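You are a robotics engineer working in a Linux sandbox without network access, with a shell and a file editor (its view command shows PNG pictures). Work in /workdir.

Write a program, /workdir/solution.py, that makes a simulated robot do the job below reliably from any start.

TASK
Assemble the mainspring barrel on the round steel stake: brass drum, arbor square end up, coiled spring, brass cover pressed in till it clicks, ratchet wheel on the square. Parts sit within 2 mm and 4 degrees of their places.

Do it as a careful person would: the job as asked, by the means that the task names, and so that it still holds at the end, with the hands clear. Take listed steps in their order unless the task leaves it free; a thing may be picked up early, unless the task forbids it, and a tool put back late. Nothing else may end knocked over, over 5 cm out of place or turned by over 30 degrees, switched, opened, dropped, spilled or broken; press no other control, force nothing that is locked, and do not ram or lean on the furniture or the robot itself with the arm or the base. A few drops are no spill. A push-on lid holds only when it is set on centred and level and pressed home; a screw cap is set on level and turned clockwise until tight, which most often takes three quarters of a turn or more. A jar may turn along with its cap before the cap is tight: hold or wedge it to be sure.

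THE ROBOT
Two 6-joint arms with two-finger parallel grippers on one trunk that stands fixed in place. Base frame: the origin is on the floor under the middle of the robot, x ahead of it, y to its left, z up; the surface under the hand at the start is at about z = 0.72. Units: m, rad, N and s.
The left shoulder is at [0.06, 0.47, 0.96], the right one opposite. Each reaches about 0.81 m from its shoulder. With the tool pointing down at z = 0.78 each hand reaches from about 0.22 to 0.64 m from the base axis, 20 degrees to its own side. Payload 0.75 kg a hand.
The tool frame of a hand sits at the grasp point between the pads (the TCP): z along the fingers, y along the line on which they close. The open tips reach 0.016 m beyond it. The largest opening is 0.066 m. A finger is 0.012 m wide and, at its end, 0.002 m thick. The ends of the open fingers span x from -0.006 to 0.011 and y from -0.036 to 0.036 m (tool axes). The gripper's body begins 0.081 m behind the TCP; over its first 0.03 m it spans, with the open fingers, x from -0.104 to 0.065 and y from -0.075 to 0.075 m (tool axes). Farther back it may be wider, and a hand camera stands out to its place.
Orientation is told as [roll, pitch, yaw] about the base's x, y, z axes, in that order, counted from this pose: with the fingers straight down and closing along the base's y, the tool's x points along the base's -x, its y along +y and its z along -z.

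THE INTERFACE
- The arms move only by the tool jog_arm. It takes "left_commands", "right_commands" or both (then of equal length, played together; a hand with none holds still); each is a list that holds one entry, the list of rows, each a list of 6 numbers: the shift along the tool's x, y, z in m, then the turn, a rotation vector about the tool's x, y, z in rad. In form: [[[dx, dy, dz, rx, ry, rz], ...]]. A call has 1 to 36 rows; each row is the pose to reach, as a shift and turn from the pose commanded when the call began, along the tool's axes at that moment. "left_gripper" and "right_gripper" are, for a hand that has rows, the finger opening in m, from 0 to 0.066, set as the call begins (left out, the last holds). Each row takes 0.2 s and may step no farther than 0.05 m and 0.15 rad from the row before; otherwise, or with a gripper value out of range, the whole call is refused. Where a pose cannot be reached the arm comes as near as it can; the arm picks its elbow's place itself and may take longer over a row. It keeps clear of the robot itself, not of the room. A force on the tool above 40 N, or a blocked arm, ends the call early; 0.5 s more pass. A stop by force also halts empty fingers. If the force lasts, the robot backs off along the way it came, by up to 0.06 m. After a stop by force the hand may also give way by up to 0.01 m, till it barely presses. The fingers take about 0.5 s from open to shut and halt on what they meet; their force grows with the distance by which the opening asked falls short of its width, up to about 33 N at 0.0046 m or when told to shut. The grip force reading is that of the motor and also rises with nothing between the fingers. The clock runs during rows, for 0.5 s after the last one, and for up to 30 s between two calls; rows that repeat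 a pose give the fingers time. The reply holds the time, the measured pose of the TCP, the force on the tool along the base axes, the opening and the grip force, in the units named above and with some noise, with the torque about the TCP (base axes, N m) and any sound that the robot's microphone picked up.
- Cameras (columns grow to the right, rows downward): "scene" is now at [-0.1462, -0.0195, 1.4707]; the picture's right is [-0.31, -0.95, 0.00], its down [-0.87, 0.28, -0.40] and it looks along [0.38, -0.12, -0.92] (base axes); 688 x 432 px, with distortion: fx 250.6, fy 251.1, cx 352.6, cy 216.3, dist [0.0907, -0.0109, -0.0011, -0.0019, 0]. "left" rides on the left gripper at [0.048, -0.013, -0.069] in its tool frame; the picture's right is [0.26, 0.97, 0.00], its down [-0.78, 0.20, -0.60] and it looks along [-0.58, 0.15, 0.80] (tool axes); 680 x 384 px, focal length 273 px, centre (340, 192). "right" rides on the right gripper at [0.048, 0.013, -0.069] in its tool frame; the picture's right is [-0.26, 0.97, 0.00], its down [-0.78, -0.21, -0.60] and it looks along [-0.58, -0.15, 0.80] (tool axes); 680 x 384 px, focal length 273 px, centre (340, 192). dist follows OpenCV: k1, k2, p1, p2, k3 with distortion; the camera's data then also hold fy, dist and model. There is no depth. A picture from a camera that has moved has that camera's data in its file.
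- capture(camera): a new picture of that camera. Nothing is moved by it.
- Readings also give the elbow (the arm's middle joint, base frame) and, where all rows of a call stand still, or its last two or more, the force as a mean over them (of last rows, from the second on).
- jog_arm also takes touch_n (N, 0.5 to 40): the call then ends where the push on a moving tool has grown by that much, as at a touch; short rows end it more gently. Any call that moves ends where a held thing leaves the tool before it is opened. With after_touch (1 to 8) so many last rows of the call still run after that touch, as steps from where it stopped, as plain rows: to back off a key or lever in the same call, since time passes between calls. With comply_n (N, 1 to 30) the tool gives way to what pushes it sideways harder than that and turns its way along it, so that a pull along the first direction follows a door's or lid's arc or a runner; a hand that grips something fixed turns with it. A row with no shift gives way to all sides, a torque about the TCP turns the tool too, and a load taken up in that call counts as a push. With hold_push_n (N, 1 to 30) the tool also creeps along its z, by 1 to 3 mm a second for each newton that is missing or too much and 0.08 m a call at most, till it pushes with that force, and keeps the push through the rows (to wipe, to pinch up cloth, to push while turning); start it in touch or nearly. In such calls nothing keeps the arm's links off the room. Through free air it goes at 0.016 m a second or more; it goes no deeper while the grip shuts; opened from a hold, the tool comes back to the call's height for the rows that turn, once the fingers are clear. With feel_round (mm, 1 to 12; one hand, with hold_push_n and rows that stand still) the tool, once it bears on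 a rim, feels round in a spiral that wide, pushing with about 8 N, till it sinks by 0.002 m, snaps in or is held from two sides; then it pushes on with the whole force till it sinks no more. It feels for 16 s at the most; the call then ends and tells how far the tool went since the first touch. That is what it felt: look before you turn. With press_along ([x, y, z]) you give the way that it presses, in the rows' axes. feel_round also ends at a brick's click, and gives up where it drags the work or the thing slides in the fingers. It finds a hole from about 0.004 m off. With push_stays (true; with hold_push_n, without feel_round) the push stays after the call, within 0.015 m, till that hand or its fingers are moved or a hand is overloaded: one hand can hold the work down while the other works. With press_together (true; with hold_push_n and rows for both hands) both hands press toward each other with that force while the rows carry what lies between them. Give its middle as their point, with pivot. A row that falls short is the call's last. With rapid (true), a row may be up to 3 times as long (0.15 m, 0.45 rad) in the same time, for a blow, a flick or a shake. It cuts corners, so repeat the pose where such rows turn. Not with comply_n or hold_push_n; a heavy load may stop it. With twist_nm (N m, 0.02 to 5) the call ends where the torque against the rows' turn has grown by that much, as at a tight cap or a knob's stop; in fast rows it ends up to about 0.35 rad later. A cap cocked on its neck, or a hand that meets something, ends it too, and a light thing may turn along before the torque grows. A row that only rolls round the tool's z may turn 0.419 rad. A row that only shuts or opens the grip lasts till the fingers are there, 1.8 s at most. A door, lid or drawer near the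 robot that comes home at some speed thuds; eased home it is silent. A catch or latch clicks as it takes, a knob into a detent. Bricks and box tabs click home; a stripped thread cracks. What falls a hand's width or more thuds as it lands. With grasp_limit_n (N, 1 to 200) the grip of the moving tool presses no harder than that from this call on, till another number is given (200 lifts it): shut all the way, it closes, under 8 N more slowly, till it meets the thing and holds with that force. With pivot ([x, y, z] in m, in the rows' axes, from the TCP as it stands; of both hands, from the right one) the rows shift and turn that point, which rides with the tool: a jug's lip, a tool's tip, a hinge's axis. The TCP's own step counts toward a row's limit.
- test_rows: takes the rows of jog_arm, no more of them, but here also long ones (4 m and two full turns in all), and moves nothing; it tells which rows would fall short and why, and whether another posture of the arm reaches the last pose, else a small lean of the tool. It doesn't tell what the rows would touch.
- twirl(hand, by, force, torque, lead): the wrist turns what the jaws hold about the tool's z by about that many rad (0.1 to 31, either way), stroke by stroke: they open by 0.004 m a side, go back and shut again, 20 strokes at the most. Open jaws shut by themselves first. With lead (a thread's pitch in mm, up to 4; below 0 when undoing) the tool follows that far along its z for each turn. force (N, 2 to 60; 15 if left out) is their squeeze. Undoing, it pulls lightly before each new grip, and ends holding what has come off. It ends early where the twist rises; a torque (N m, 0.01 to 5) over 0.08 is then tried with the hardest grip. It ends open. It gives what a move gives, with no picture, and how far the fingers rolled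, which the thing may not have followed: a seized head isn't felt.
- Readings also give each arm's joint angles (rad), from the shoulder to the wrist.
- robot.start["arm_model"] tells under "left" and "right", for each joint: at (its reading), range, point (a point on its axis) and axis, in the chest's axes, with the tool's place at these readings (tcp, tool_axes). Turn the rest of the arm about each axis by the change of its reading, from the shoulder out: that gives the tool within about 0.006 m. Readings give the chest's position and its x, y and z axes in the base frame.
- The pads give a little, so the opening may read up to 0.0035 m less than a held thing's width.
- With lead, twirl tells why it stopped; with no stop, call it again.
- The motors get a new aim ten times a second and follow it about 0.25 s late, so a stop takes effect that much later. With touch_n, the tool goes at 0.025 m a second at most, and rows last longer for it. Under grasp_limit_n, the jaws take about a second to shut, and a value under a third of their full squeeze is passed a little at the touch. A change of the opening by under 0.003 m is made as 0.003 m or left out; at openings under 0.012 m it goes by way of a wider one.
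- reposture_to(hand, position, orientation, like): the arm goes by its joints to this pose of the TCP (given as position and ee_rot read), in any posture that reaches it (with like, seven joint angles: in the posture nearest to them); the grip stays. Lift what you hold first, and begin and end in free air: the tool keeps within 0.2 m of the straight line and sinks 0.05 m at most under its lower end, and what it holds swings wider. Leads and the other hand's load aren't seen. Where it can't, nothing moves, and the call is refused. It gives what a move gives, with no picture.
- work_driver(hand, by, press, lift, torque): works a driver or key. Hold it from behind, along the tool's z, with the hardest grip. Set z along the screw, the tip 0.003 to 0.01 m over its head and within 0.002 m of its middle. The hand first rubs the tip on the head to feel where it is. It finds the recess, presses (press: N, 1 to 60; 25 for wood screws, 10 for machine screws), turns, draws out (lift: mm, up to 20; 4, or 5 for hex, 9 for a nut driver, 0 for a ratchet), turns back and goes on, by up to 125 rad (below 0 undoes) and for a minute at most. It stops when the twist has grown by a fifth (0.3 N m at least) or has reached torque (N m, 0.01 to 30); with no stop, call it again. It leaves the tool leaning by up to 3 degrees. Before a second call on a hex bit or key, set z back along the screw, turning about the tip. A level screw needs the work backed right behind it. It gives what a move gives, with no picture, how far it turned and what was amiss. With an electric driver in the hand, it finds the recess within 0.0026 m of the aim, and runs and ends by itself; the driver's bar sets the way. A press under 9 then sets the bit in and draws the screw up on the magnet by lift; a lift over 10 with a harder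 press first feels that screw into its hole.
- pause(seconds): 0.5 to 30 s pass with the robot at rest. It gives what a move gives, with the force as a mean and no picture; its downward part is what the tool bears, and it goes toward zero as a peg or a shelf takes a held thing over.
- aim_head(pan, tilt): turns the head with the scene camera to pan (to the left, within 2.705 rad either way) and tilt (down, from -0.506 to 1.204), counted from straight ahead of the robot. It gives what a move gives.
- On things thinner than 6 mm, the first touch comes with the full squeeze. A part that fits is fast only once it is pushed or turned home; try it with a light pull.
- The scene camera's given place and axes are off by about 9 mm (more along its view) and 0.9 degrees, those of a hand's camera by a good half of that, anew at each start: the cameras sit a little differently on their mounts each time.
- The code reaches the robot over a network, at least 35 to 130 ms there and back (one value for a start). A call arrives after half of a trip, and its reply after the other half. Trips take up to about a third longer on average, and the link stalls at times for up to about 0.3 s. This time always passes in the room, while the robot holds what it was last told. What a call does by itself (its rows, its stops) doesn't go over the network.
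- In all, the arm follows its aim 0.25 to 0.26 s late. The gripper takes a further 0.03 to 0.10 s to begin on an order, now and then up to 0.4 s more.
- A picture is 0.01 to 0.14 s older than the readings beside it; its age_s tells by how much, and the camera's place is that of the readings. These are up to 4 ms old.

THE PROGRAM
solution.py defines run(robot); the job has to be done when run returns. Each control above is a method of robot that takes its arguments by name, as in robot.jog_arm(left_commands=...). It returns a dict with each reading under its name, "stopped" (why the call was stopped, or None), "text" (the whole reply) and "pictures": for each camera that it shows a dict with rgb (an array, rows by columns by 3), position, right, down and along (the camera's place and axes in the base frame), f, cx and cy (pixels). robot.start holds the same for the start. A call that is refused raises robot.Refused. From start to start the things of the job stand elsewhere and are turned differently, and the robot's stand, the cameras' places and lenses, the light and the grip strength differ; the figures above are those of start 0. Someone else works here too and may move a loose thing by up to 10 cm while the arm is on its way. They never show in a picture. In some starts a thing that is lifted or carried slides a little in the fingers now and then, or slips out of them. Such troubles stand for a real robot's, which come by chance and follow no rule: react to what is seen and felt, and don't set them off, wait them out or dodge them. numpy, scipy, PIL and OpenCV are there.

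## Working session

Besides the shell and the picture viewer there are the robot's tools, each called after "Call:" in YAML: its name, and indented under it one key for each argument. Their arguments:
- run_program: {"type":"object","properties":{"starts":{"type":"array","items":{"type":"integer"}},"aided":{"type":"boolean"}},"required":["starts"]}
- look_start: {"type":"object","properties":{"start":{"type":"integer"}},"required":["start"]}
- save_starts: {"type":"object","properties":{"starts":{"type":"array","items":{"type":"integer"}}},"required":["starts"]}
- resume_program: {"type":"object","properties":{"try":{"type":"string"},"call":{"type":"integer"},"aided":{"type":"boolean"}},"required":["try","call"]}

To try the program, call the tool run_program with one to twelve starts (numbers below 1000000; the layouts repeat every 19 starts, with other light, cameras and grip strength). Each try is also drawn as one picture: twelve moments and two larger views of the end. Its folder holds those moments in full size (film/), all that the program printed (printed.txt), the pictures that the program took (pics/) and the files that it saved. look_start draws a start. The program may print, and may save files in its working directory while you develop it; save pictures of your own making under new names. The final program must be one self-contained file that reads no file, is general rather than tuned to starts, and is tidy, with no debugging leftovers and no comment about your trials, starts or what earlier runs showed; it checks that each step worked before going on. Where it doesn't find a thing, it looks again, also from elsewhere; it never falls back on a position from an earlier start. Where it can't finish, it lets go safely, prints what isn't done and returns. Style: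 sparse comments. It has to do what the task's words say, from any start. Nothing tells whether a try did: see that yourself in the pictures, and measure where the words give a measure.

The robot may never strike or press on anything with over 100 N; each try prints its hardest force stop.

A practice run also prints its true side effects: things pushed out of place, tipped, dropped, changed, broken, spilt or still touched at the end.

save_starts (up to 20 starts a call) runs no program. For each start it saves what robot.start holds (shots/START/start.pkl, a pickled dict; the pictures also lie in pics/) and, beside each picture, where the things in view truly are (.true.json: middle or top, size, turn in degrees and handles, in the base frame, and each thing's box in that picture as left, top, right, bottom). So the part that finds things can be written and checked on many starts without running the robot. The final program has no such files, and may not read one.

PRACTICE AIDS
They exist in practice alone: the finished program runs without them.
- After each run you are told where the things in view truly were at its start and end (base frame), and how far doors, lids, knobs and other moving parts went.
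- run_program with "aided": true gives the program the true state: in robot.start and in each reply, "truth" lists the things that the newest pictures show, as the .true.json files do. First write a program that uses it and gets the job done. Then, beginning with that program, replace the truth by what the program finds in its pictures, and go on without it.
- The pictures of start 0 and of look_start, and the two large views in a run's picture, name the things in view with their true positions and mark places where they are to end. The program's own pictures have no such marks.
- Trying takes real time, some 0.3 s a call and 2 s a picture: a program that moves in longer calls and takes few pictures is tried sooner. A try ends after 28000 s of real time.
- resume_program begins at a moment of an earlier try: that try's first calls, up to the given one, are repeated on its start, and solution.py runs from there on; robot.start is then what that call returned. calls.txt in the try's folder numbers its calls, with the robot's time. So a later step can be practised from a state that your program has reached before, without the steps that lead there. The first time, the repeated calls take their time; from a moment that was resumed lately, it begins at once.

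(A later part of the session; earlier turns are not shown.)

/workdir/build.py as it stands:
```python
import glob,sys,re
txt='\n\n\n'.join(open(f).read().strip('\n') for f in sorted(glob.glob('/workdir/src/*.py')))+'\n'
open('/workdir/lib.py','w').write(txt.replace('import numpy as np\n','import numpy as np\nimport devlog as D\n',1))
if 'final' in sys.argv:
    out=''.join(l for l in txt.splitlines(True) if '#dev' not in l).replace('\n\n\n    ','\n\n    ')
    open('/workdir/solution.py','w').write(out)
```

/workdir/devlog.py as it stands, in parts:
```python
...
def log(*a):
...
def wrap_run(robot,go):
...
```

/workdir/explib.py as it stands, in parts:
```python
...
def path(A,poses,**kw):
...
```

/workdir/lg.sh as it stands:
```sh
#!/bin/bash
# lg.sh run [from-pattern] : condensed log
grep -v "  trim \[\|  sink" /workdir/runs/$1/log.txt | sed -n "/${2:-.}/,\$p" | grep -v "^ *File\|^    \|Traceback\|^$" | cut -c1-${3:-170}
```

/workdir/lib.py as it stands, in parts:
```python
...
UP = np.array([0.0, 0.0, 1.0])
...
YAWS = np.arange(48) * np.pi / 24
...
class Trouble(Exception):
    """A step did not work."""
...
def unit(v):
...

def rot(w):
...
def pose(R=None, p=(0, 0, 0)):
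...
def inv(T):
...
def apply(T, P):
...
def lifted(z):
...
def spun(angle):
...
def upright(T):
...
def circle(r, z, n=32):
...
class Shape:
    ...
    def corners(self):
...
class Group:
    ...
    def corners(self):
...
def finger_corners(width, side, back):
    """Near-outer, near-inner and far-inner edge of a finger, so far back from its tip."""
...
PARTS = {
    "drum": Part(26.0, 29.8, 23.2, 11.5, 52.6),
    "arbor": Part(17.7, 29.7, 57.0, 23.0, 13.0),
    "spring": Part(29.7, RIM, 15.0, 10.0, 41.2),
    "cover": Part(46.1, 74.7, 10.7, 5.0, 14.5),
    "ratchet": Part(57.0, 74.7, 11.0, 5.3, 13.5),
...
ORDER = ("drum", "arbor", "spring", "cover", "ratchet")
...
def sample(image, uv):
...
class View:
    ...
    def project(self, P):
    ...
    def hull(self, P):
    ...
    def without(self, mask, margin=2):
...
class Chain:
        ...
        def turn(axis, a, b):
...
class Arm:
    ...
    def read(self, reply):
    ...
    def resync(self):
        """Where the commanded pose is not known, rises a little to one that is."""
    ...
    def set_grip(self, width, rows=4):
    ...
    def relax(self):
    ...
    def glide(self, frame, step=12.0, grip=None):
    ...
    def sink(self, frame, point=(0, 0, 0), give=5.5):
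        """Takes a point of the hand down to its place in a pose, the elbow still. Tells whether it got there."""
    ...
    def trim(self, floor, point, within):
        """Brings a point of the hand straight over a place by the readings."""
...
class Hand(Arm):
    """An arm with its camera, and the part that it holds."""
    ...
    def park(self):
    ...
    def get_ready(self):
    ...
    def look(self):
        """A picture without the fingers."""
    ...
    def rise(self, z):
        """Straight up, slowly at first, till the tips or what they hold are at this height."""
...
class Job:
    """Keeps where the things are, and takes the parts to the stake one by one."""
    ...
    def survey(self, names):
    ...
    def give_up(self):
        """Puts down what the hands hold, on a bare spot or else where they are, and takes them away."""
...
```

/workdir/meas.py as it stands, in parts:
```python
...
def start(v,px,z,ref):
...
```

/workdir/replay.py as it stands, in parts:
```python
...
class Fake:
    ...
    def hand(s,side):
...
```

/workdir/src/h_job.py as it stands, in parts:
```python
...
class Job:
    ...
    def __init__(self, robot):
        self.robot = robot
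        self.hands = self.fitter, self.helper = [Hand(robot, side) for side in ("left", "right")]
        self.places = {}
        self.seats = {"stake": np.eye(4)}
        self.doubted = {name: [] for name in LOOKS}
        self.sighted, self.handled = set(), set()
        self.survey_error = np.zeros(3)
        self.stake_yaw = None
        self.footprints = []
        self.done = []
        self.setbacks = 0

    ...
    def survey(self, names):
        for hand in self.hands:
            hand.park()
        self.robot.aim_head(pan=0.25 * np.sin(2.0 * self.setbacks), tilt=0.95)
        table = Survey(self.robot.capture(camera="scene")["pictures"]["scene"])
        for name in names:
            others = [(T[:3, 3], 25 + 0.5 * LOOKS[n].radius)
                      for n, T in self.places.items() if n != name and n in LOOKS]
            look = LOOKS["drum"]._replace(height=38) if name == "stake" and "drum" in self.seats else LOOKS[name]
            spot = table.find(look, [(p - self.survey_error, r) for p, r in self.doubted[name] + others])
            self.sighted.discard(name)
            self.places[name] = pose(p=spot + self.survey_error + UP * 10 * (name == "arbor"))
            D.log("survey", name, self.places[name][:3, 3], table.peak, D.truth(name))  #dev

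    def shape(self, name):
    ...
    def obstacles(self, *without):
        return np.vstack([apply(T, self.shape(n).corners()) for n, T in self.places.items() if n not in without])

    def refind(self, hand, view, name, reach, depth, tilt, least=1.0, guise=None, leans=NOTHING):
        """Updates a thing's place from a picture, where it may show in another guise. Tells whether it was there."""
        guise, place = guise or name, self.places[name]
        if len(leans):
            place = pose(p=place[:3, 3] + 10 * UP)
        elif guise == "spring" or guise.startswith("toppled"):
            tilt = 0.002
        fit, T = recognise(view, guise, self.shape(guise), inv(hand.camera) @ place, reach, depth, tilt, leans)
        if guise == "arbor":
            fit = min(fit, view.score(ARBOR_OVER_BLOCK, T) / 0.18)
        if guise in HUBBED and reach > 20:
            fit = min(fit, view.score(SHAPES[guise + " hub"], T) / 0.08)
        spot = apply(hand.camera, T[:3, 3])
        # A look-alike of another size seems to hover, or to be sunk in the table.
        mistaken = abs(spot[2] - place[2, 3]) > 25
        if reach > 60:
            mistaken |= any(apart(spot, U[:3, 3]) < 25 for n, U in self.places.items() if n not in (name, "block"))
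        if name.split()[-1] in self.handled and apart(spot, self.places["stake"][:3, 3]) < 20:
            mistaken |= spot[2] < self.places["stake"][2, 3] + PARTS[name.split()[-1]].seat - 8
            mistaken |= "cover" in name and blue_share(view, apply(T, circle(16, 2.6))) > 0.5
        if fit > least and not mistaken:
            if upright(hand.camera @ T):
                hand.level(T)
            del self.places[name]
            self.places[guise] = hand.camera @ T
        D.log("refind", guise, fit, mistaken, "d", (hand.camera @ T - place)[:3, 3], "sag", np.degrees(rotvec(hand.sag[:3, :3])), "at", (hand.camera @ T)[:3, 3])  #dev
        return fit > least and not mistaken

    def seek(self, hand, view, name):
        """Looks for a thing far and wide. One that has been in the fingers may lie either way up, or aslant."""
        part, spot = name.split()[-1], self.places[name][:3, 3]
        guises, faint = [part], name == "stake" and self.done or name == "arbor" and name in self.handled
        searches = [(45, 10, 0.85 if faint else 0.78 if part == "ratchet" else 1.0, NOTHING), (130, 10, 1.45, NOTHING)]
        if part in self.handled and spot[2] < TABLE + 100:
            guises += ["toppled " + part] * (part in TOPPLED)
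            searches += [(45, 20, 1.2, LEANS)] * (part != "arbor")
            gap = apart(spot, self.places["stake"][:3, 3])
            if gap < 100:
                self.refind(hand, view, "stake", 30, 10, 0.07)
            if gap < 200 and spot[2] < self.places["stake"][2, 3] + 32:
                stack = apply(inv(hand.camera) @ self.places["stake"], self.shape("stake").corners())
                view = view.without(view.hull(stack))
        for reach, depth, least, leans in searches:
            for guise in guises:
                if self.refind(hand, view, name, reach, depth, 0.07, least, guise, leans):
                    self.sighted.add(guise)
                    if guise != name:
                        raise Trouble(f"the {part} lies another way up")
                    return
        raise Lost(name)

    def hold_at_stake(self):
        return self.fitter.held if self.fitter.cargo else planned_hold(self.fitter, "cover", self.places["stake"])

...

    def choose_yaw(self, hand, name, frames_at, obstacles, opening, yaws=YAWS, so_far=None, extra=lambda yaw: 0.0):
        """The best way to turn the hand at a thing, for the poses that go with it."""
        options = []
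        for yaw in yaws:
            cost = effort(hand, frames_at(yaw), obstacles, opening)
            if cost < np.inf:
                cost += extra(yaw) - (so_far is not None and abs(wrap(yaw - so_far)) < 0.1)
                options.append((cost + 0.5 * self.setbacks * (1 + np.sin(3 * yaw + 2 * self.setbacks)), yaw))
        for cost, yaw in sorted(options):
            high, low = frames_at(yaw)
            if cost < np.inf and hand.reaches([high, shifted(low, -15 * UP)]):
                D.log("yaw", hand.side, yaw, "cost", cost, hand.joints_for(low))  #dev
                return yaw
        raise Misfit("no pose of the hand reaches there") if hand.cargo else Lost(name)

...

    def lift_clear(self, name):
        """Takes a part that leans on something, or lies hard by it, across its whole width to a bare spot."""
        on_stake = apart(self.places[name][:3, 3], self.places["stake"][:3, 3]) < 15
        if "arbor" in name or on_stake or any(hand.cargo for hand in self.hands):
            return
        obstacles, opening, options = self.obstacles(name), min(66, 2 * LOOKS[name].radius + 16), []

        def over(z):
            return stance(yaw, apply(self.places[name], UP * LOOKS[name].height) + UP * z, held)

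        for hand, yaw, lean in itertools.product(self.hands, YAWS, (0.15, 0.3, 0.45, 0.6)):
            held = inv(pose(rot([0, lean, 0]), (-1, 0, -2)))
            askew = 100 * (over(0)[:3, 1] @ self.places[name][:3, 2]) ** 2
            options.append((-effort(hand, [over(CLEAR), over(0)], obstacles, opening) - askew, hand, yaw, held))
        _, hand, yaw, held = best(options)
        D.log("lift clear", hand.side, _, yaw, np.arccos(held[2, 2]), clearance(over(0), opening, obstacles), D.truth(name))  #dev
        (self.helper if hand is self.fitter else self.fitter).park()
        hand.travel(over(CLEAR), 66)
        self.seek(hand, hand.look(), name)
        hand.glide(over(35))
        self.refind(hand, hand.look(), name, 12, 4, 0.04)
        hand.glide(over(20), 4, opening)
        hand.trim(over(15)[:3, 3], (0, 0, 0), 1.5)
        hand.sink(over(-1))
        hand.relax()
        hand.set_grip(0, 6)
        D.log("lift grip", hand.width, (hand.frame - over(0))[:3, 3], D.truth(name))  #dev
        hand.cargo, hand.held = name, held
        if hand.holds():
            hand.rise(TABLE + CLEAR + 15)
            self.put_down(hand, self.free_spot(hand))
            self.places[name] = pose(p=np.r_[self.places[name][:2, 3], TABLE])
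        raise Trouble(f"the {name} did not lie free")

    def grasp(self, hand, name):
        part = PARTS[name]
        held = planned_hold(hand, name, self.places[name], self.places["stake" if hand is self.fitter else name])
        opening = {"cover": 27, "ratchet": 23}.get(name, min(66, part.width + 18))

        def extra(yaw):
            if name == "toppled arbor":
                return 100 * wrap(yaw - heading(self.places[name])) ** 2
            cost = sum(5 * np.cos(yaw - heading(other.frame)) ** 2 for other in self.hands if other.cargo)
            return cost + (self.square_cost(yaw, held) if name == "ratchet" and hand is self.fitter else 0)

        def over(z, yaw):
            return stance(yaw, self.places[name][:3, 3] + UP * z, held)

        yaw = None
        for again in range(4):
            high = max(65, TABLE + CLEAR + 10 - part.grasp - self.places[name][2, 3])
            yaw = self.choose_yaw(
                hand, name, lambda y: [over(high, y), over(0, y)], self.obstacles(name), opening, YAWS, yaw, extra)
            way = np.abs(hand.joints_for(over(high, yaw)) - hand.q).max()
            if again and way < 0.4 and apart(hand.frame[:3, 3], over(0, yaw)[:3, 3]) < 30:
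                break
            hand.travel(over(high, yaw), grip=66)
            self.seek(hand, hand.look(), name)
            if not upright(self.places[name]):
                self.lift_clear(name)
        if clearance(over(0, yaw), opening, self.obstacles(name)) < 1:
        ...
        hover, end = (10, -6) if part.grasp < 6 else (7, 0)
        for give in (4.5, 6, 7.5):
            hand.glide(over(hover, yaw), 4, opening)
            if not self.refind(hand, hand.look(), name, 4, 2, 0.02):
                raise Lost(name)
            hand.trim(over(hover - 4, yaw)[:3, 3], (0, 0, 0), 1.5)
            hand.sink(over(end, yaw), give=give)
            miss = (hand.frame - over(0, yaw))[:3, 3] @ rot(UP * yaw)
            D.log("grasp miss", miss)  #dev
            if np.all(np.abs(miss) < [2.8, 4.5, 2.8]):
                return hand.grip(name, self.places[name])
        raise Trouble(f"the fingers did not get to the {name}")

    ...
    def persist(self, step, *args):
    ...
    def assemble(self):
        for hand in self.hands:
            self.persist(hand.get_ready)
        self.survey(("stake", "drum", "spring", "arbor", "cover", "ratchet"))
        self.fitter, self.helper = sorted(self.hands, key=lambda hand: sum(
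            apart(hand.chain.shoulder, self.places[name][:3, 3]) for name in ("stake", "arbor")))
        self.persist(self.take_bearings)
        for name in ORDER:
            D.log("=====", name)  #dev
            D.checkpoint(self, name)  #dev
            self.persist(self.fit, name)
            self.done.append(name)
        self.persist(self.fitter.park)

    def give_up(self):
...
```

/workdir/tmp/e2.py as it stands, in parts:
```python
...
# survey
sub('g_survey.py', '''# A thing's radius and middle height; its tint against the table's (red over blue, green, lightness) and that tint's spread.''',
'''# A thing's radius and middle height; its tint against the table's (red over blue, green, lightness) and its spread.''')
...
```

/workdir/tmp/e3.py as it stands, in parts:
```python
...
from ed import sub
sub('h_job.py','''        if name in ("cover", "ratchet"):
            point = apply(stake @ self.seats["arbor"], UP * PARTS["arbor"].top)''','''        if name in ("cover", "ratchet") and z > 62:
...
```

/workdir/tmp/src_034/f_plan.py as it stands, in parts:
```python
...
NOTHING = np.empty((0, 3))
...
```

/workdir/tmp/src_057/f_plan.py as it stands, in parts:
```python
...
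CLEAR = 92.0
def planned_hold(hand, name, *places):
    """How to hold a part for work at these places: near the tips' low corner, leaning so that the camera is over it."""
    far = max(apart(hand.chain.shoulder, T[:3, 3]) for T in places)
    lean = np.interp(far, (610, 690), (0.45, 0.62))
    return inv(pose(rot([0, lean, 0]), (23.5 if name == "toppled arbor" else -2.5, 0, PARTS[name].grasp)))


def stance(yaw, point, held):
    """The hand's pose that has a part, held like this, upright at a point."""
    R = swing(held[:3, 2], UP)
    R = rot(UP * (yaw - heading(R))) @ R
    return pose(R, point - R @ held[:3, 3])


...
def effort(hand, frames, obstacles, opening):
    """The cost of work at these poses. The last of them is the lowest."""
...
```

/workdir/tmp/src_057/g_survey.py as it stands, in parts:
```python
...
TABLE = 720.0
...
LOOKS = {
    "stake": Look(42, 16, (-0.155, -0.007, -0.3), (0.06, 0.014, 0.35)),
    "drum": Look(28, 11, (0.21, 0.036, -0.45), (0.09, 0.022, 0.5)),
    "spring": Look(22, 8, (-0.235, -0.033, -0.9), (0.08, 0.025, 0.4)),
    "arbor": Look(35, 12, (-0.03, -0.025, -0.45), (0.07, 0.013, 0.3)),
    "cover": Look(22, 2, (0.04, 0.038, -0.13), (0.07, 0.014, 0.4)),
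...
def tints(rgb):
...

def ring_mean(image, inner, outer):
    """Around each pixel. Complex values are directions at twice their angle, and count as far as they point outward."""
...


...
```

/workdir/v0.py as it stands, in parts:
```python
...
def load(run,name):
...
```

View /workdir/tmp/s.png

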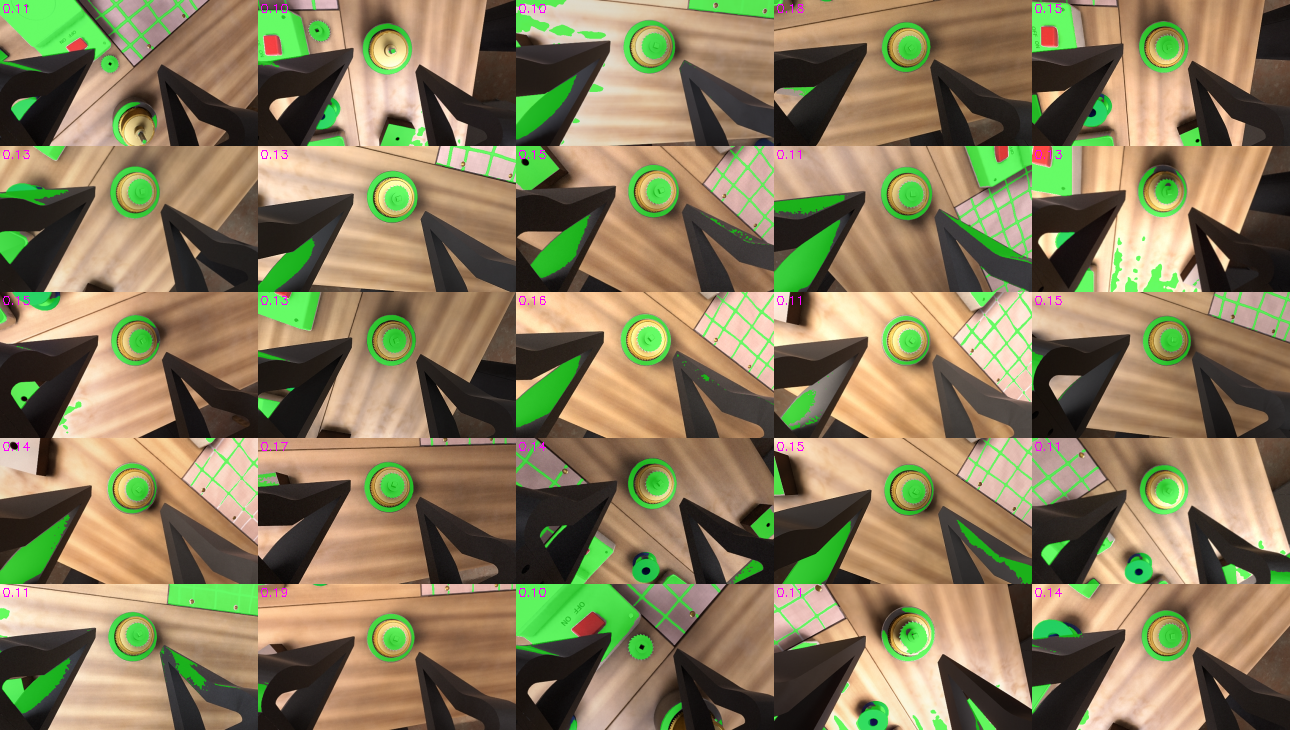

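```bash
cd /workdir; cp -r src tmp/src_059; python3 - <<'EOF'
import sys; sys.path.insert(0,'tmp'); from ed import sub
sub('g_survey.py','''def ring_mean(''','''def clutter_around(view, camera, spot):
    """The points a little over the table, around a spot, at which the picture shows something other than wood."""
    warmth, _, lightness = np.moveaxis(tints(cv2.GaussianBlur(view.rgb, (0, 0), 1.5)), -1, 0)
    lit = (lightness > 5.4) & (view.free > 0)
    other = lit & (warmth < 0.3 * np.median(warmth[lit] if lit.any() else 0))
    other = cv2.erode(other.astype(np.uint8), np.ones((7, 7), np.uint8))
    points = np.r_[spot[:2], TABLE] + np.vstack([circle(r, 25, r) for r in range(15, 70, 5)])
    return points[sample(other, view.project(apply(inv(camera), points))).ravel() > 0]


def ring_mean(''')
sub('f_plan.py','''def stance(''','''def opening_for(name):
    return {"cover": 27, "ratchet": 23}.get(name, min(66, PARTS[name].width + 18))


def stance(''')
sub('h_job.py','''        self.footprints = []
''','''        self.footprints = []
        self.clutter = NOTHING
''')
sub('h_job.py','''    def refind(self''','''    def crowd(self, name):
        """The obstacles around a part, with the other things that have been seen or felt there."""
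        return np.vstack([self.obstacles(name), self.clutter])

    def refind(self''')
sub('h_job.py','''                    self.sighted.add(guise)
''','''                    self.sighted.add(guise)
                    if self.setbacks and name != "stake" and self.places[guise][2, 3] < TABLE + 20:
                        self.note_clutter(hand, view, guise)
''')
sub('h_job.py','''    def hold_at_stake(self):''','''    def note_clutter(self, hand, view, name):
        outline = view.hull(apply(inv(hand.camera) @ self.places[name], self.shape(name).corners()))
        seen = clutter_around(view.without(outline, 4), hand.camera, self.places[name][:3, 3])
        self.clutter = np.vstack([self.clutter, seen])

    def hold_at_stake(self):''')
sub('h_job.py','''    def lift_clear(self, name):
        """Takes a part that leans on something, or lies hard by it, across its whole width to a bare spot."""
''','''    def expect_down(self, hand, name, frame):
        """If the fingers have come to rest on something well over this pose, remembers it as an obstacle."""
        if (hand.frame - frame)[2, 3] > 9:
            tips = np.vstack([finger_corners(hand.width, side, 0) for side in (-1, 1)])
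            self.clutter = np.vstack([self.clutter, apply(hand.frame, tips)])
            raise Trouble(f"something is in the way over the {name}")

    def lift_clear(self, name):
        """Takes a part that leans on something, or lies hard by it, to a bare spot."""
''')
sub('h_job.py','''        obstacles, opening, options = self.obstacles(name), min(66, 2 * LOOKS[name].radius + 16), []
''','''        opening = opening_for(name) if upright(self.places[name]) else min(66, 2 * LOOKS[name].radius + 16)
        obstacles, options = self.crowd(name), []
''')
sub('h_job.py','''            options.append((-effort(hand, [over(CLEAR), over(0)], obstacles, opening) - askew, hand, yaw, held))
''','''            cost = effort(hand, [over(CLEAR), over(0)], obstacles, opening) + askew + self.whim(yaw)
            options.append((-cost, hand, yaw, held))
''')
sub('h_job.py','''        hand.glide(over(35))
        self.refind(hand, hand.look(), name, 12, 4, 0.04)
        hand.glide(over(20), 4, opening)
        hand.trim(over(15)[:3, 3], (0, 0, 0), 1.5)
        hand.sink(over(-1))
        hand.relax()
''','''        hand.glide(over(40))
        self.refind(hand, hand.look(), name, 12, 4, 0.04)
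        hand.set_grip(opening)
        hand.sink(over(20))
        hand.trim(over(15)[:3, 3], (0, 0, 0), 1.5)
        hand.sink(over(-1))
        hand.relax()
        self.expect_down(hand, name, over(4))
''')
sub('h_job.py','''                options.append((cost + 0.5 * self.setbacks * (1 + np.sin(3 * yaw + 2 * self.setbacks)), yaw))
''','''                options.append((cost + self.whim(yaw), yaw))
''')
sub('h_job.py','''    def choose_yaw(''','''    def whim(self, yaw):
        """A cost that grows and shifts with each setback, so that other ways of turning the hand get their turn."""
        return 0.5 * self.setbacks * (1 + np.sin(3 * yaw + 2 * self.setbacks))

    def choose_yaw(''')
sub('h_job.py','''        opening = {"cover": 27, "ratchet": 23}.get(name, min(66, part.width + 18))
''','''        opening = opening_for(name)
''')
sub('h_job.py','''lambda y: [over(high, y), over(0, y)], self.obstacles(name), opening''','''lambda y: [over(high, y), over(0, y)], self.crowd(name), opening''')
sub('h_job.py','''            D.log("grasp miss", miss)  #dev
''','''            D.log("grasp miss", miss)  #dev
            self.expect_down(hand, name, over(0, yaw))
''')
sub('h_job.py','''            self.persist(self.fit, name)
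            self.done.append(name)
''','''            self.persist(self.fit, name)
            self.done.append(name)
            self.clutter = NOTHING
''')
EOF
python3 build.py; grep -h "grasp miss" runs/0{39,44,45,46,57}*/log.txt | sed 's/.*\[//;s/\]//' | awk '{print int($3)}' | sort -n | uniq -c; grep -h "lift " runs/0[3-5]*/log.txt | cut -c1-150; cat tmp/sol_drop.py
```

```text
      1 -7
      1 -5
      4 -4
      2 -3
     13 -2
     54 -1
    347 0
     26 1
  6 lift clear right -7.43 3.67 0.30 7.26 (array([380., -29., 742.]), 65, -76.0)
 25 lift clear right -7.35 3.67 0.30 7.31 (array([380., -29., 742.]), 65, -76.0)
 48 lift clear right -7.37 3.67 0.30 7.29 (array([380., -29., 742.]), 65, -76.0)
 60 lift clear right -7.23 3.67 0.30 7.36 (array([380., -29., 742.]), 65, -76.0)
 92 lift clear right -7.68 3.67 0.30 7.00 (array([380., -29., 742.]), 65, -76.0)
  7 lift clear right -2.21 4.58 0.60 13.82 (array([467.,  46., 741.]), 51, -180.0)
 23 lift grip 44.10 [-0.8 -1.9 -4.1] (array([466.,  46., 741.]), 51, -179.0)
  7 lift clear left -16.05 2.09 0.45 2.09 (array([592.,  54., 742.]), 59, 43.0)
 20 lift grip 44.60 [3.1 -0.5 2.5] (array([594.,  54., 742.]), 58, 44.0)
  6 lift clear right -7.44 3.67 0.30 7.24 (array([380., -29., 742.]), 65, -76.0)
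 19 lift grip 44.10 [-0.4 0.0 -1.0] (array([381., -30., 742.]), 63, -79.0)
300 lift clear right -23.98 4.19 0.60 -2.68 (array([542.,  46., 742.]), 59, -151.0)
319 lift grip 43.90 [3.1 -0.1 3.3] (array([544.,  45., 742.]), 56, -145.0)
import sys; sys.path.insert(0,'/workdir')
import numpy as np, lib, devlog
from lib import *
class Staged(Job):
    def enter(self,name):
        if self.plan.get(name):
            lo,hi=self.plan[name].pop(0)
            hand=self.fitter
            self.inspect()
            r,a=self.rng.uniform(lo,hi),self.rng.uniform(0,2*np.pi)
            stake=self.places['stake'][:3,3]
            toward=np.arctan2(*(np.array([330,20])-stake[:2])[::-1])
            a=toward+self.rng.uniform(-1.7,1.7)
            hand.glide(stance(self.stake_yaw,stake+rot(UP*a)[:,0]*r+UP*(CLEAR+3),hand.held))
            hand.set_grip(hand.width+5); hand.set_grip(0)
            self.robot.capture(camera='scene')
            devlog.log('STAGED',name,r,np.degrees(a),'landed',devlog.truth(name),'stake',devlog.truth('stake'))
            t=devlog.truth(name); print('staged',name,round(r),None if t is None else (t[0].round(),t[1]))
            raise Trouble('staged')
        return super().enter(name)
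def go(robot):
    cfg={}; exec(open('/workdir/tmp/drop_cfg.py').read(),cfg)
    job=Staged(robot); job.plan=cfg['PLAN']; job.rng=np.random.default_rng(int(robot.start['left_position'][0]*1e4)+int(robot.start['pictures']['scene']['rgb'].sum())%1000)
    try: job.assemble(); print('assembled')
    except (Trouble,robot.Refused) as t:
        print('gave up',t); job.give_up()
devlog.checkpoint=lambda job,name,f=devlog.checkpoint: (setattr(job,'__class__',Job),f(job,name),setattr(job,'__class__',Staged))
def run(robot): devlog.wrap_run(robot,go)
```

```bash
cd /workdir; cat > tmp/sol_mid.py <<'EOF'
import sys,pickle; sys.path.insert(0,'/workdir')
import numpy as np, lib, devlog
from lib import *
def go(robot):
    cfg={}; exec(open('/workdir/tmp/mid_cfg.py').read(),cfg)
    cur=robot.pause(seconds=0.5)
    robot.start=pickle.load(open(f"/workdir/shots/{cfg['START']}/start.pkl",'rb'))
    job=Job(robot); part=cfg['PART']
    for h in job.hands: h.read(cur); h.aim=h.q; h.resync(); h.rise(TABLE+CLEAR)
    for h in job.hands: h.get_ready()
    job.done=list(ORDER[:ORDER.index(part)]); job.handled=set(job.done)|{part}
    job.seats.update({n:lifted(PARTS[n].seat) for n in job.done})
    job.survey(('stake',)+ORDER[ORDER.index(part):])
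    job.footprints=[np.array(t['centre'][:2])*1000 for t in robot.start['truth'] if t['name'] in [devlog.NAMES[n] for n in ('stake',)+ORDER]]
    if 'arbor' in job.seats: job.seats['arbor']=spun(np.radians(cfg['ARBOR']))@job.seats['arbor']
    job.persist(job.take_bearings)
    first=[True]
    def fit(name):
        if first.pop() if first else False: raise Trouble('staged')
        job.fit(name)
    try:
        for name in ORDER[ORDER.index(part):]:
            devlog.log('=====',name); job.persist(fit,name); job.done.append(name); job.clutter=NOTHING
        job.fitter.park(); print('done')
    except Trouble as t:
        print('gave up',t); job.give_up()
def run(robot): devlog.wrap_run(robot,go)
EOF
echo "START=240; PART='ratchet'; ARBOR=-154" > tmp/mid_cfg.py; cp tmp/sol_mid.py solution.py; python3 -c "import solution" && echo ok
```

```text
ok
```

Call:
save_starts:
  starts: [240]

```text
shots/240: start.pkl, pics/000_scene.true.json, pics/000_right.true.json, pics/000_left.true.json
```

Call:
resume_program:
  try: "059_start240"
  call: 305
  aided: true

```text
start 240: the program ran to its end; ended at 521 s after 13 calls; force stops 0; side effects: none; picture: runs/061_start240/film.png
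truly, at the start (base frame, m): toothed barrel drum middle [0.354, 0.185, 0.731], turned 99.0 degrees; barrel arbor middle [0.459, 0.233, 0.758], turned -112.0 degrees; coiled mainspring middle [0.34, -0.21, 0.727], turned -140.0 degrees; ratchet wheel middle [0.377, -0.052, 0.726], turned -147.0 degrees; barrel cover middle [0.523, -0.121, 0.725], turned -101.0 degrees; arbor block middle [0.459, 0.233, 0.731], turned -112.0 degrees; round steel stake middle [0.47, 0.05, 0.735], turned -90.0 degrees; solder reel middle [0.595, 0.155, 0.732], turned 90.0 degrees; steel parts tray middle [0.61, 0.275, 0.729], turned 92.0 degrees; socket switch middle [0.628, 0.034, 0.751], turned to -12.0 degrees (shut -12.0, open 12.0)
truly, at the end (base frame, m): toothed barrel drum middle [0.47, 0.05, 0.757], turned 48.0 degrees; ratchet wheel middle [0.578, 0.014, 0.726], turned 15.0 degrees; barrel cover middle [0.47, 0.05, 0.772], turned -127.0 degrees; tub lid middle [0.588, -0.675, 0.756], turned 90.0 degrees; black screw tub middle [0.588, -0.675, 0.739], turned 90.0 degrees; arbor block middle [0.459, 0.232, 0.731], turned -113.0 degrees; steel parts tray middle [0.61, 0.275, 0.729], turned 92.0 degrees
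truly, parts that move: socket switch turns from -12 (shut) to 12 (open) degrees: -12 at the start, -12 to -12 on the way, -12 at the end; lighter button slides from 0 (shut) to 4 (open) mm: -0 at the start, -0 to -0 on the way, -0 at the end
EXC KeyError('truth')
```

```bash
cd /workdir; python3 - <<'EOF'
s=open('tmp/sol_mid.py').read()
s=s.replace("""[np.array(t['centre'][:2])*1000 for t in robot.start['truth'] if t['name'] in [devlog.NAMES[n] for n in ('stake',)+ORDER]]""","[np.array(p,float) for p in cfg['FOOT']]")
open('tmp/sol_mid.py','w').write(s)
EOF
echo "START=240; PART='ratchet'; ARBOR=-154; FOOT=[(354,185),(459,233),(340,-210),(377,-52),(523,-121),(470,50)]" > tmp/mid_cfg.py; cp tmp/sol_mid.py solution.py; python3 -c "import solution" && echo ok
```

```text
ok
```

Call:
resume_program:
  try: "059_start240"
  call: 305
  aided: true

```text
start 240: the program ran to its end; ended at 859 s after 78 calls; force stops 0; side effects: none; picture: runs/062_start240/film.png
truly, at the start (base frame, m): toothed barrel drum middle [0.354, 0.185, 0.731], turned 99.0 degrees; barrel arbor middle [0.459, 0.233, 0.758], turned -112.0 degrees; coiled mainspring middle [0.34, -0.21, 0.727], turned -140.0 degrees; ratchet wheel middle [0.377, -0.052, 0.726], turned -147.0 degrees; barrel cover middle [0.523, -0.121, 0.725], turned -101.0 degrees; arbor block middle [0.459, 0.233, 0.731], turned -112.0 degrees; round steel stake middle [0.47, 0.05, 0.735], turned -90.0 degrees; solder reel middle [0.595, 0.155, 0.732], turned 90.0 degrees; steel parts tray middle [0.61, 0.275, 0.729], turned 92.0 degrees; socket switch middle [0.628, 0.034, 0.751], turned to -12.0 degrees (shut -12.0, open 12.0)
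truly, at the end (base frame, m): toothed barrel drum middle [0.47, 0.05, 0.757], turned 48.0 degrees; ratchet wheel middle [0.578, 0.014, 0.726], turned 15.0 degrees; barrel cover middle [0.47, 0.05, 0.772], turned -127.0 degrees; tub lid middle [0.588, -0.675, 0.756], turned 90.0 degrees; black screw tub middle [0.588, -0.675, 0.739], turned 90.0 degrees; arbor block middle [0.459, 0.232, 0.731], turned -113.0 degrees; steel parts tray middle [0.61, 0.275, 0.729], turned 92.0 degrees
truly, parts that move: socket switch turns from -12 (shut) to 12 (open) degrees: -12 at the start, -12 to -12 on the way, -12 at the end
Trying again, because staged.
Trying again, because the ratchet was not found within reach.
Trying again, because the ratchet was not found within reach.
Trying again, because the ratchet was not found within reach.
Trying again, because the ratchet was not found within reach.
Trying again, because the ratchet was not found within reach.
Trying again, because the ratchet was not found within reach.
Trying again, because the ratchet was not found within reach.
Trying again, because the ratchet was not found within reach.
Trying again, because the ratchet was not found within reach.
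Trying again, because the ratchet was not found within reach.
Trying again, because the ratchet was not found within reach.
gave up the ratchet was not found within reach
```

```bash
cd /workdir; ./lg.sh $(ls runs | tail -1) "===== ratchet" 170 | head -70
```

```text
 20 ===== ratchet
 20 TROUBLE Trouble('staged')
 20 TROUBLE Lost('the ratchet was not found within reach')
 23 survey ratchet [596.3 230.0 720.0] 0.07 (array([578.,  14., 726.]), 0, 15.0)
 24 yaw left 4.06 cost 1.01 [0.6 1.1 0.9 -0.5 1.1 -1.4]
 26 refind ratchet 0.25 False d [-41.2 69.4 2.8] sag [-2.1 0.2 0.1] at [555.1 299.5 722.8]
 26 refind toppled ratchet 0.12 False d [0.6 -67.9 -4.6] sag [-2.1 0.2 0.1] at [596.9 162.1 715.4]
 26 refind ratchet 0.62 False d [133.8 -4.4 8.1] sag [-2.1 0.2 0.1] at [730.1 225.6 728.1]
 26 refind toppled ratchet 0.13 False d [-2.5 -64.8 2.6] sag [-2.1 0.2 0.1] at [593.8 165.2 722.6]
 26 refind ratchet 0.44 True d [2.3 -49.0 65.5] sag [-2.1 0.2 0.1] at [598.6 181.0 795.5]
 26 refind toppled ratchet 1.10 True d [-20.9 -34.1 -132.0] sag [-2.1 0.2 0.1] at [575.5 195.9 598.0]
 26 TROUBLE Lost('the ratchet was not found within reach')
 27 yaw left 1.70 cost 12.52 [0.7 0.8 1.3 0.5 0.8 2.1]
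 30 refind stake 1.70 False d [2.1 3.6 0.3] sag [0.8 -1.9 1.5] at [469.4 50.5 720.1]
 30 refind ratchet 0.91 True d [4.5 3.7 4.8] sag [0.8 -1.9 1.5] at [471.8 50.7 768.7]
 30 refind toppled ratchet 0.30 True d [17.2 -1.5 5.0] sag [0.8 -1.9 1.5] at [484.5 45.4 769.0]
 30 refind ratchet 2.32 True d [109.9 -30.7 -43.4] sag [0.8 -1.9 1.5] at [577.2 16.3 720.6]
 30 refind toppled ratchet 0.68 False d [97.1 -28.4 -16.0] sag [0.8 -1.9 1.5] at [564.4 18.5 748.0]
 30 refind ratchet 0.80 True d [-10.0 8.0 -76.4] sag [0.8 -1.9 1.5] at [457.3 55.0 697.6]
 30 refind toppled ratchet 0.33 False d [-2.0 -1.5 10.3] sag [0.8 -1.9 1.5] at [465.3 45.4 784.3]
 30 TROUBLE Lost('the ratchet was not found within reach')
 33 survey ratchet [241.7 313.8 720.0] 0.06 (array([578.,  14., 726.]), 0, 15.0)
 35 yaw left 5.11 cost 0.81 [0.9 0.5 2.2 -0.2 0.9 -0.1]
 37 refind ratchet 0.30 False d [5.1 -7.9 24.4] sag [-2.1 0.2 0.1] at [246.8 305.9 744.4]
 37 refind toppled ratchet 0.67 False d [-0.0 2.1 14.7] sag [-2.1 0.2 0.1] at [241.7 315.9 734.7]
 37 refind ratchet 0.30 False d [5.1 -7.9 24.4] sag [-2.1 0.2 0.1] at [246.8 305.9 744.4]
 37 refind toppled ratchet 0.67 False d [-0.0 2.1 14.7] sag [-2.1 0.2 0.1] at [241.7 315.9 734.7]
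 37 refind ratchet 0.97 False d [13.0 8.7 21.7] sag [-2.1 0.2 0.1] at [254.7 322.5 751.7]
 37 refind toppled ratchet 1.16 True d [30.4 17.3 -101.0] sag [-2.1 0.2 0.1] at [272.1 331.1 629.0]
 37 TROUBLE Lost('the ratchet was not found within reach')
 40 survey ratchet [582.4 10.9 720.0] 0.15 (array([578.,  14., 726.]), 0, 15.0)
 40 TROUBLE Lost('the ratchet was not found within reach')
 42 survey ratchet [598.3 228.0 720.0] 0.07 (array([578.,  14., 726.]), 0, 15.0)
 43 yaw left 1.70 cost 0.51 [0.3 1.0 1.0 0.5 1.0 1.7]
 45 refind ratchet 0.39 True d [-0.1 -62.1 35.4] sag [0.8 -1.9 1.5] at [598.2 165.9 755.4]
 45 refind toppled ratchet 0.31 True d [53.4 2.1 -33.4] sag [0.8 -1.9 1.5] at [651.7 230.1 686.6]
 45 refind ratchet 0.39 True d [-0.1 -62.1 35.4] sag [0.8 -1.9 1.5] at [598.2 165.9 755.4]
 45 refind toppled ratchet 0.16 False d [-3.6 -0.4 7.7] sag [0.8 -1.9 1.5] at [594.7 227.6 727.7]
 45 refind ratchet 0.42 False d [-2.2 -67.2 21.2] sag [0.8 -1.9 1.5] at [596.1 160.8 751.2]
 45 refind toppled ratchet 0.20 True d [5.2 -53.7 51.9] sag [0.8 -1.9 1.5] at [603.5 174.3 781.9]
 45 TROUBLE Lost('the ratchet was not found within reach')
 46 yaw left 1.05 cost 12.33 [0.6 1.0 0.9 0.5 1.2 1.5]
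 48 refind stake 1.73 False d [0.5 -0.4 -1.3] sag [1.5 -0.8 1.9] at [469.9 50.2 718.8]
 48 refind ratchet 0.83 False d [-1.2 -4.7 12.6] sag [1.8 5.0 2.1] at [468.2 45.9 777.0]
 49 yaw left 1.05 cost 9.29 [0.7 1.0 0.9 0.4 1.2 1.6]
 51 refind ratchet 0.73 False d [1.0 1.1 -4.3] sag [1.8 5.0 2.1] at [469.1 46.9 772.7]
 51 TROUBLE Lost('the ratchet was not found within reach')
 56 survey ratchet [600.3 329.7 720.0] 0.06 (array([578.,  14., 726.]), 0, 15.0)
 57 yaw left 4.45 cost 1.01 [0.4 1.1 0.9 -0.4 1.3 -1.3]
 59 refind ratchet 0.18 False d [48.9 -2.2 -24.0] sag [-2.1 0.2 0.1] at [649.2 327.5 696.0]
 59 refind toppled ratchet 0.30 True d [21.3 -6.5 32.5] sag [-2.1 0.2 0.1] at [621.6 323.2 752.5]
 59 refind ratchet 0.02 False d [-14.7 -165.7 -0.9] sag [-2.1 0.2 0.1] at [585.6 164.0 719.1]
 59 refind toppled ratchet 0.28 False d [145.2 38.2 -2.8] sag [-2.1 0.2 0.1] at [745.5 367.8 717.2]
 59 refind ratchet 0.28 True d [47.3 4.7 -44.2] sag [-2.1 0.2 0.1] at [647.6 334.3 685.8]
 59 refind toppled ratchet 1.33 True d [-44.9 -31.3 -127.0] sag [-2.1 0.2 0.1] at [555.4 298.4 603.0]
 59 TROUBLE Lost('the ratchet was not found within reach')
 62 survey ratchet [582.4 12.9 720.0] 0.18 (array([578.,  14., 726.]), 0, 15.0)
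 62 TROUBLE Lost('the ratchet was not found within reach')
 64 survey ratchet [596.3 222.2 720.0] 0.08 (array([578.,  14., 726.]), 0, 15.0)
 65 yaw left 3.27 cost 0.61 [0.5 0.9 1.2 -0.4 0.8 -2.3]
 67 refind ratchet 0.55 False d [0.5 -1.8 -7.6] sag [-2.1 0.2 0.1] at [596.8 220.3 712.4]
 67 refind toppled ratchet 0.39 False d [56.1 -0.9 -24.0] sag [-2.1 0.2 0.1] at [652.4 221.3 696.0]
 67 refind ratchet 0.59 False d [46.3 98.0 2.7] sag [-2.1 0.2 0.1] at [642.6 320.1 722.7]
 67 refind toppled ratchet 0.39 False d [56.1 -0.9 -24.0] sag [-2.1 0.2 0.1] at [652.4 221.3 696.0]
 67 refind ratchet 0.55 False d [-1.9 -2.3 -20.6] sag [-2.1 0.2 0.1] at [594.4 219.9 709.4]
 67 refind toppled ratchet 0.53 True d [-13.2 -5.0 -36.9] sag [-2.1 0.2 0.1] at [583.1 217.1 693.1]
 67 TROUBLE Lost('the ratchet was not found within reach')
 68 yaw left 2.75 cost 13.74 [0.9 0.8 1.4 -0.3 0.6 -2.5]
 70 refind stake 1.65 False d [-2.6 -2.0 1.9] sag [-1.9 -1.5 0.2] at [467.3 48.1 720.7]
 70 refind ratchet 0.73 True d [-0.4 -1.4 3.5] sag [-1.9 -1.5 0.2] at [469.5 48.8 766.5]
```

```bash
cd /workdir; cat > tmp/reach2.py <<'EOF'
import sys,pickle; sys.path.insert(0,'/workdir')
from lib import *
class R: start=pickle.load(open('shots/240/start.pkl','rb'))
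h=Hand(R,'left'); print(h.chain.links,h.chain.wrist_in_tool,h.chain.shoulder,h.chain.range.round(2).tolist())
d=unit(np.array([578,14,0.])-h.chain.shoulder*[1,1,0])
for lean in (0.3,0.45,0.62,0.7,0.8,0.9,1.0):
    held=inv(pose(rot([0,lean,0]),(-2.5,0,5))); out=[]
    for far in range(640,780,10):
        p=h.chain.shoulder*[1,1,0]+d*far+UP*720
        c=[effort(h,[stance(y,p+UP*z,held) for z in (97,0,-15)],NOTHING,0) for y in YAWS]
        out.append('%d:%d/%.0f'%(far,np.isfinite(c).sum(),min(c)) if np.isfinite(min(c)) else '')
    print(lean,' '.join(out))
EOF
python3 tmp/reach2.py; python3 - <<'EOF'
import pickle
R=pickle.load(open('/workdir/runs/062_start240/rec.pkl','rb'))
print([(i+1,n) for i,(n,k,r,t) in enumerate(R['log'])][36:44])
EOF
```

```text
(np.float64(305.85548875244996), np.float64(300.02898193341247)) [  -0.1     0.02 -199.72] [ 59.9 469.8 960.1] [[-3.05, 3.05], [-1.82, 1.22], [0.03, 3.11], [-3.05, 3.05], [-1.83, 2.2], [-3.05, 3.05]]
0.3 640:4/3             
0.45 640:10/0 650:8/0 660:6/1 670:2/6          
0.62 640:14/0 650:12/0 660:10/0 670:8/1 680:6/1 690:4/3        
0.7 640:14/0 650:12/0 660:12/0 670:10/1 680:8/1 690:6/2 700:2/10       
0.8 640:14/0 650:12/0 660:12/0 670:10/1 680:8/2 690:7/2 700:4/5       
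0.9 640:14/0 650:12/1 660:12/0 670:10/1 680:8/3 690:8/2 700:6/4 710:2/9      
1.0 640:12/1 650:12/1 660:10/2 670:10/2 680:8/3 690:6/6 700:4/10 710:2/17      
[(37, 'capture'), (38, 'jog_arm'), (39, 'aim_head'), (40, 'capture'), (41, 'aim_head'), (42, 'capture'), (43, 'test_rows'), (44, 'jog_arm')]
```

```bash
cd /workdir; python3 - <<'EOF'
import sys; sys.path.insert(0,'tmp'); from ed import sub
sub('f_plan.py','np.interp(far, (610, 690), (0.45, 0.62))','np.interp(far, (610, 675, 700), (0.45, 0.59, 0.75))')
sub('h_job.py','YAWS, (0.15, 0.3, 0.45, 0.6)):','YAWS, (0.15, 0.3, 0.45, 0.6, 0.75)):')
sub('h_job.py','''            self.sighted.discard(name)
            self.places[name] = pose(p=spot + self.survey_error + UP * 10 * (name == "arbor"))
''','''            spot = spot + self.survey_error + UP * 10 * (name == "arbor")
            # What seems to lie at the edge of the arms' reach is looked at from a little nearer by.
            inward = min(((hand.chain.shoulder - spot) * [1, 1, 0] for hand in self.hands), key=np.linalg.norm)
            self.places[name] = pose(p=spot + unit(inward) * np.clip(np.linalg.norm(inward) - 675, 0, 30))
            self.sighted.discard(name)
''')
sub('h_job.py','''        mistaken = abs(spot[2] - place[2, 3]) > 25
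''','''        mistaken = abs(spot[2] - place[2, 3]) > 25 and (abs(spot[2] - TABLE) > 10 or fit < 1.45)
''')
sub('h_job.py','''            mistaken |= "cover" in name and''','''            mistaken |= name == "ratchet" and fit < 1
            mistaken |= "cover" in name and''')
EOF
python3 build.py; python3 -c "import solution" && echo ok
```

```text
ok
```

Call:
resume_program:
  try: "059_start240"
  call: 305
  aided: true

```text
start 240: the program ran to its end; ended at 700 s after 111 calls; force stops 0; side effects: wb ratchet is still touched; picture: runs/063_start240/film.png
truly, at the start (base frame, m): toothed barrel drum middle [0.354, 0.185, 0.731], turned 99.0 degrees; barrel arbor middle [0.459, 0.233, 0.758], turned -112.0 degrees; coiled mainspring middle [0.34, -0.21, 0.727], turned -140.0 degrees; ratchet wheel middle [0.377, -0.052, 0.726], turned -147.0 degrees; barrel cover middle [0.523, -0.121, 0.725], turned -101.0 degrees; arbor block middle [0.459, 0.233, 0.731], turned -112.0 degrees; round steel stake middle [0.47, 0.05, 0.735], turned -90.0 degrees; solder reel middle [0.595, 0.155, 0.732], turned 90.0 degrees; steel parts tray middle [0.61, 0.275, 0.729], turned 92.0 degrees; socket switch middle [0.628, 0.034, 0.751], turned to -12.0 degrees (shut -12.0, open 12.0)
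truly, at the end (base frame, m): toothed barrel drum middle [0.47, 0.05, 0.757], turned 48.0 degrees; barrel arbor middle [0.47, 0.05, 0.766], turned -161.0 degrees; ratchet wheel middle [0.384, 0.118, 0.818], turned 149.0 degrees; barrel cover middle [0.47, 0.05, 0.772], turned -127.0 degrees; round steel stake middle [0.47, 0.05, 0.735], turned -90.0 degrees; arbor block middle [0.459, 0.232, 0.731], turned -113.0 degrees; socket switch middle [0.628, 0.034, 0.751], turned to -12.0 degrees (shut -12.0, open 12.0); steel parts tray middle [0.61, 0.275, 0.729], turned 92.0 degrees; tub lid middle [0.588, -0.675, 0.756], turned 90.0 degrees; soldering iron rest middle [0.72, 0.18, 0.736], turned 90.0 degrees; black screw tub middle [0.588, -0.675, 0.739], turned 90.0 degrees
truly, parts that move: socket switch turns from -12 (shut) to 12 (open) degrees: -12 at the start, -12 to -12 on the way, -12 at the end; meter dial turns from 0 (shut) to -100 (open) degrees: -0 at the start, -0 to -0 on the way, -0 at the end
Trying again, because staged.
Trying again, because the right arm stopped short: stopped in row 7 (right hand): the held thing left the tool; the commanded pose is now the measured one.
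Trying again, because the ratchet did not lie free.
EXC ValueError('need at least one array to concatenate')
```

```bash
cd /workdir; ./lg.sh $(ls runs | tail -1) "===== ratchet" 150 | grep -v "seat\|toppled" | head -60
```

```text
 20 ===== ratchet
 20 TROUBLE Trouble('staged')
 21 yaw left 2.23 cost 45.53 [0.7 1.1 0.9 0.4 0.5 2.5]
 24 refind ratchet 1.83 False d [0.7 -4.7 -6.5] sag [0.2 -0.5 2.1] at [576.2 10.3 713.5]
 25 yaw left 2.23 cost 71.81 [0.7 1.1 0.9 0.4 0.4 2.6]
 25 lift clear right -6.95 4.06 0.75 12.78 (array([578.,  14., 726.]), 0, 15.0)
 28 refind ratchet 1.96 False d [2.0 1.5 9.3] sag [-1.2 -1.1 -1.2] at [578.2 11.8 722.8]
 30 refind ratchet 2.38 False d [-0.0 -1.0 0.2] sag [-1.3 -1.5 -1.2] at [578.1 10.8 723.0]
 44 lift grip 13.80 [0.3 2.5 4.5] (array([577.,  15., 726.]), 0, 17.0)
 45 TOLD ['stopped in row 7 (right hand): the held thing left the tool; the commanded pose is now the measured one']
 45 TROUBLE Trouble('the right arm stopped short: stopped in row 7 (right hand): the held thing left the tool; the commanded pose is now the measured 
 47 opened 0.60
 47 opened 0.60
 47 opened 0.60
 47 opened 0.60
 52 yaw left 2.23 cost 53.72 [0.7 1.1 0.9 0.5 0.4 2.5]
 54 refind ratchet 1.73 False d [-0.9 1.9 -4.1] sag [0.5 -0.2 2.4] at [577.8 14.1 715.9]
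 55 yaw left 2.09 cost 35.58 [0.6 1.1 0.9 0.6 0.5 2.3]
 55 lift clear left -24.73 1.96 0.75 -3.92 (array([579.,  18., 726.]), 0, 19.0)
 57 refind ratchet 2.02 False d [-0.0 3.0 -0.9] sag [0.5 -1.0 2.4] at [577.8 17.1 715.0]
 59 refind ratchet 2.42 False d [1.9 2.0 7.6] sag [-0.0 -0.6 1.9] at [579.6 19.1 722.6]
 72 lift grip 13.30 [2.3 -1.5 4.7] (array([581.,  18., 726.]), 1, 19.0)
 74 spot [380.0 120.0 720.0]
 75 yaw left 4.32 cost 0.34 [1.1 1.1 1.0 -0.6 1.6 -0.8]
 88 opened 0.10
 88 opened 0.10
 88 opened 0.10
 88 opened 0.10
 90 TROUBLE Trouble('the ratchet did not lie free')
 91 yaw left 3.93 cost 0.80 [1.0 0.8 1.5 -0.5 1.0 -1.0]
 93 refind ratchet 1.28 False d [-1.5 2.9 7.3] sag [-3.2 2.4 -0.3] at [379.5 120.4 727.3]
 94 yaw left 3.93 cost -0.71 [1.0 0.8 1.5 -0.5 0.9 -1.0]
 96 refind ratchet 2.49 False d [0.5 -6.3 -7.8] sag [-0.8 0.2 0.9] at [380.0 114.2 719.5]
 98 refind ratchet 2.52 False d [-0.2 0.5 0.2] sag [-1.0 0.2 0.8] at [379.8 114.7 719.7]
106 grasp miss [0.4 1.8 -1.2]
108 gripped 13.50 [1.4 -2.5 5.1] 30.20
111 held ratchet 1.89 [2.1 -0.5 5.3] tilt [-25.2 0.0] spin -165.49 w 13.50
ValueError: need at least one array to concatenate
111 real 205.85
```

```bash
cd /workdir; python3 - <<'EOF'
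import sys; sys.path.insert(0,'tmp'); from ed import sub
sub('h_job.py','''        return np.vstack([apply(T, self.shape(n).corners()) for n, T in self.places.items() if n not in without])
''','''        things = [apply(T, self.shape(name).corners()) for name, T in self.places.items() if name not in without]
        return np.vstack([NOTHING, *things])
''')
EOF
python3 build.py; python3 -c "import solution" && echo ok
```

```text
ok
```

Call:
resume_program:
  try: "059_start240"
  call: 305
  aided: true

```text
start 240: the program ran to its end; ended at 749 s after 143 calls; force stops 0; side effects: none; picture: runs/064_start240/film.png
truly, at the start (base frame, m): toothed barrel drum middle [0.354, 0.185, 0.731], turned 99.0 degrees; barrel arbor middle [0.459, 0.233, 0.758], turned -112.0 degrees; coiled mainspring middle [0.34, -0.21, 0.727], turned -140.0 degrees; ratchet wheel middle [0.377, -0.052, 0.726], turned -147.0 degrees; barrel cover middle [0.523, -0.121, 0.725], turned -101.0 degrees; arbor block middle [0.459, 0.233, 0.731], turned -112.0 degrees; round steel stake middle [0.47, 0.05, 0.735], turned -90.0 degrees; solder reel middle [0.595, 0.155, 0.732], turned 90.0 degrees; steel parts tray middle [0.61, 0.275, 0.729], turned 92.0 degrees; socket switch middle [0.628, 0.034, 0.751], turned to -12.0 degrees (shut -12.0, open 12.0)
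truly, at the end (base frame, m): toothed barrel drum middle [0.47, 0.05, 0.757], turned 48.0 degrees; barrel arbor middle [0.47, 0.05, 0.766], turned -162.0 degrees; ratchet wheel middle [0.47, 0.05, 0.783], turned -72.0 degrees; barrel cover middle [0.47, 0.05, 0.772], turned -127.0 degrees; tub lid middle [0.588, -0.675, 0.756], turned 90.0 degrees; black screw tub middle [0.588, -0.675, 0.739], turned 90.0 degrees; arbor block middle [0.459, 0.232, 0.731], turned -113.0 degrees; steel parts tray middle [0.61, 0.275, 0.729], turned 92.0 degrees
truly, parts that move: socket switch turns from -12 (shut) to 12 (open) degrees: -12 at the start, -12 to -12 on the way, -12 at the end; lighter button slides from 0 (shut) to 4 (open) mm: -0 at the start, -0 to -0 on the way, -0 at the end; meter dial turns from 0 (shut) to -100 (open) degrees: -0 at the start, -0 to -0 on the way, -0 at the end
Trying again, because staged.
Trying again, because the ratchet did not lie free.
Trying again, because the ratchet has slid to the very tips of the fingers.
done
```

```bash
cd /workdir; ./lg.sh $(ls runs | tail -1) "===== ratchet" 150 | grep "lift\|TROUBLE\|seat ratchet\|EXC" | head -30; cat tmp/drop_cfg.py
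```

```text
 20 TROUBLE Trouble('staged')
 25 lift clear right -7.12 4.06 0.75 12.53 (array([578.,  14., 726.]), 0, 15.0)
 45 lift grip 13.80 [0.5 2.7 4.3] (array([577.,  15., 726.]), 0, 16.0)
 62 TROUBLE Trouble('the ratchet did not lie free')
 82 TROUBLE Misfit('the ratchet has slid to the very tips of the fingers')
142   seat ratchet 1.96 [0.3 0.0 58.0] tilt [0.0 -0.0] spin -160.52 (array([470.,  50., 783.]), 0, -72.0)
PLAN={'cover':[(35,65),(35,60)],'ratchet':[(25,55),(25,55)]}
```

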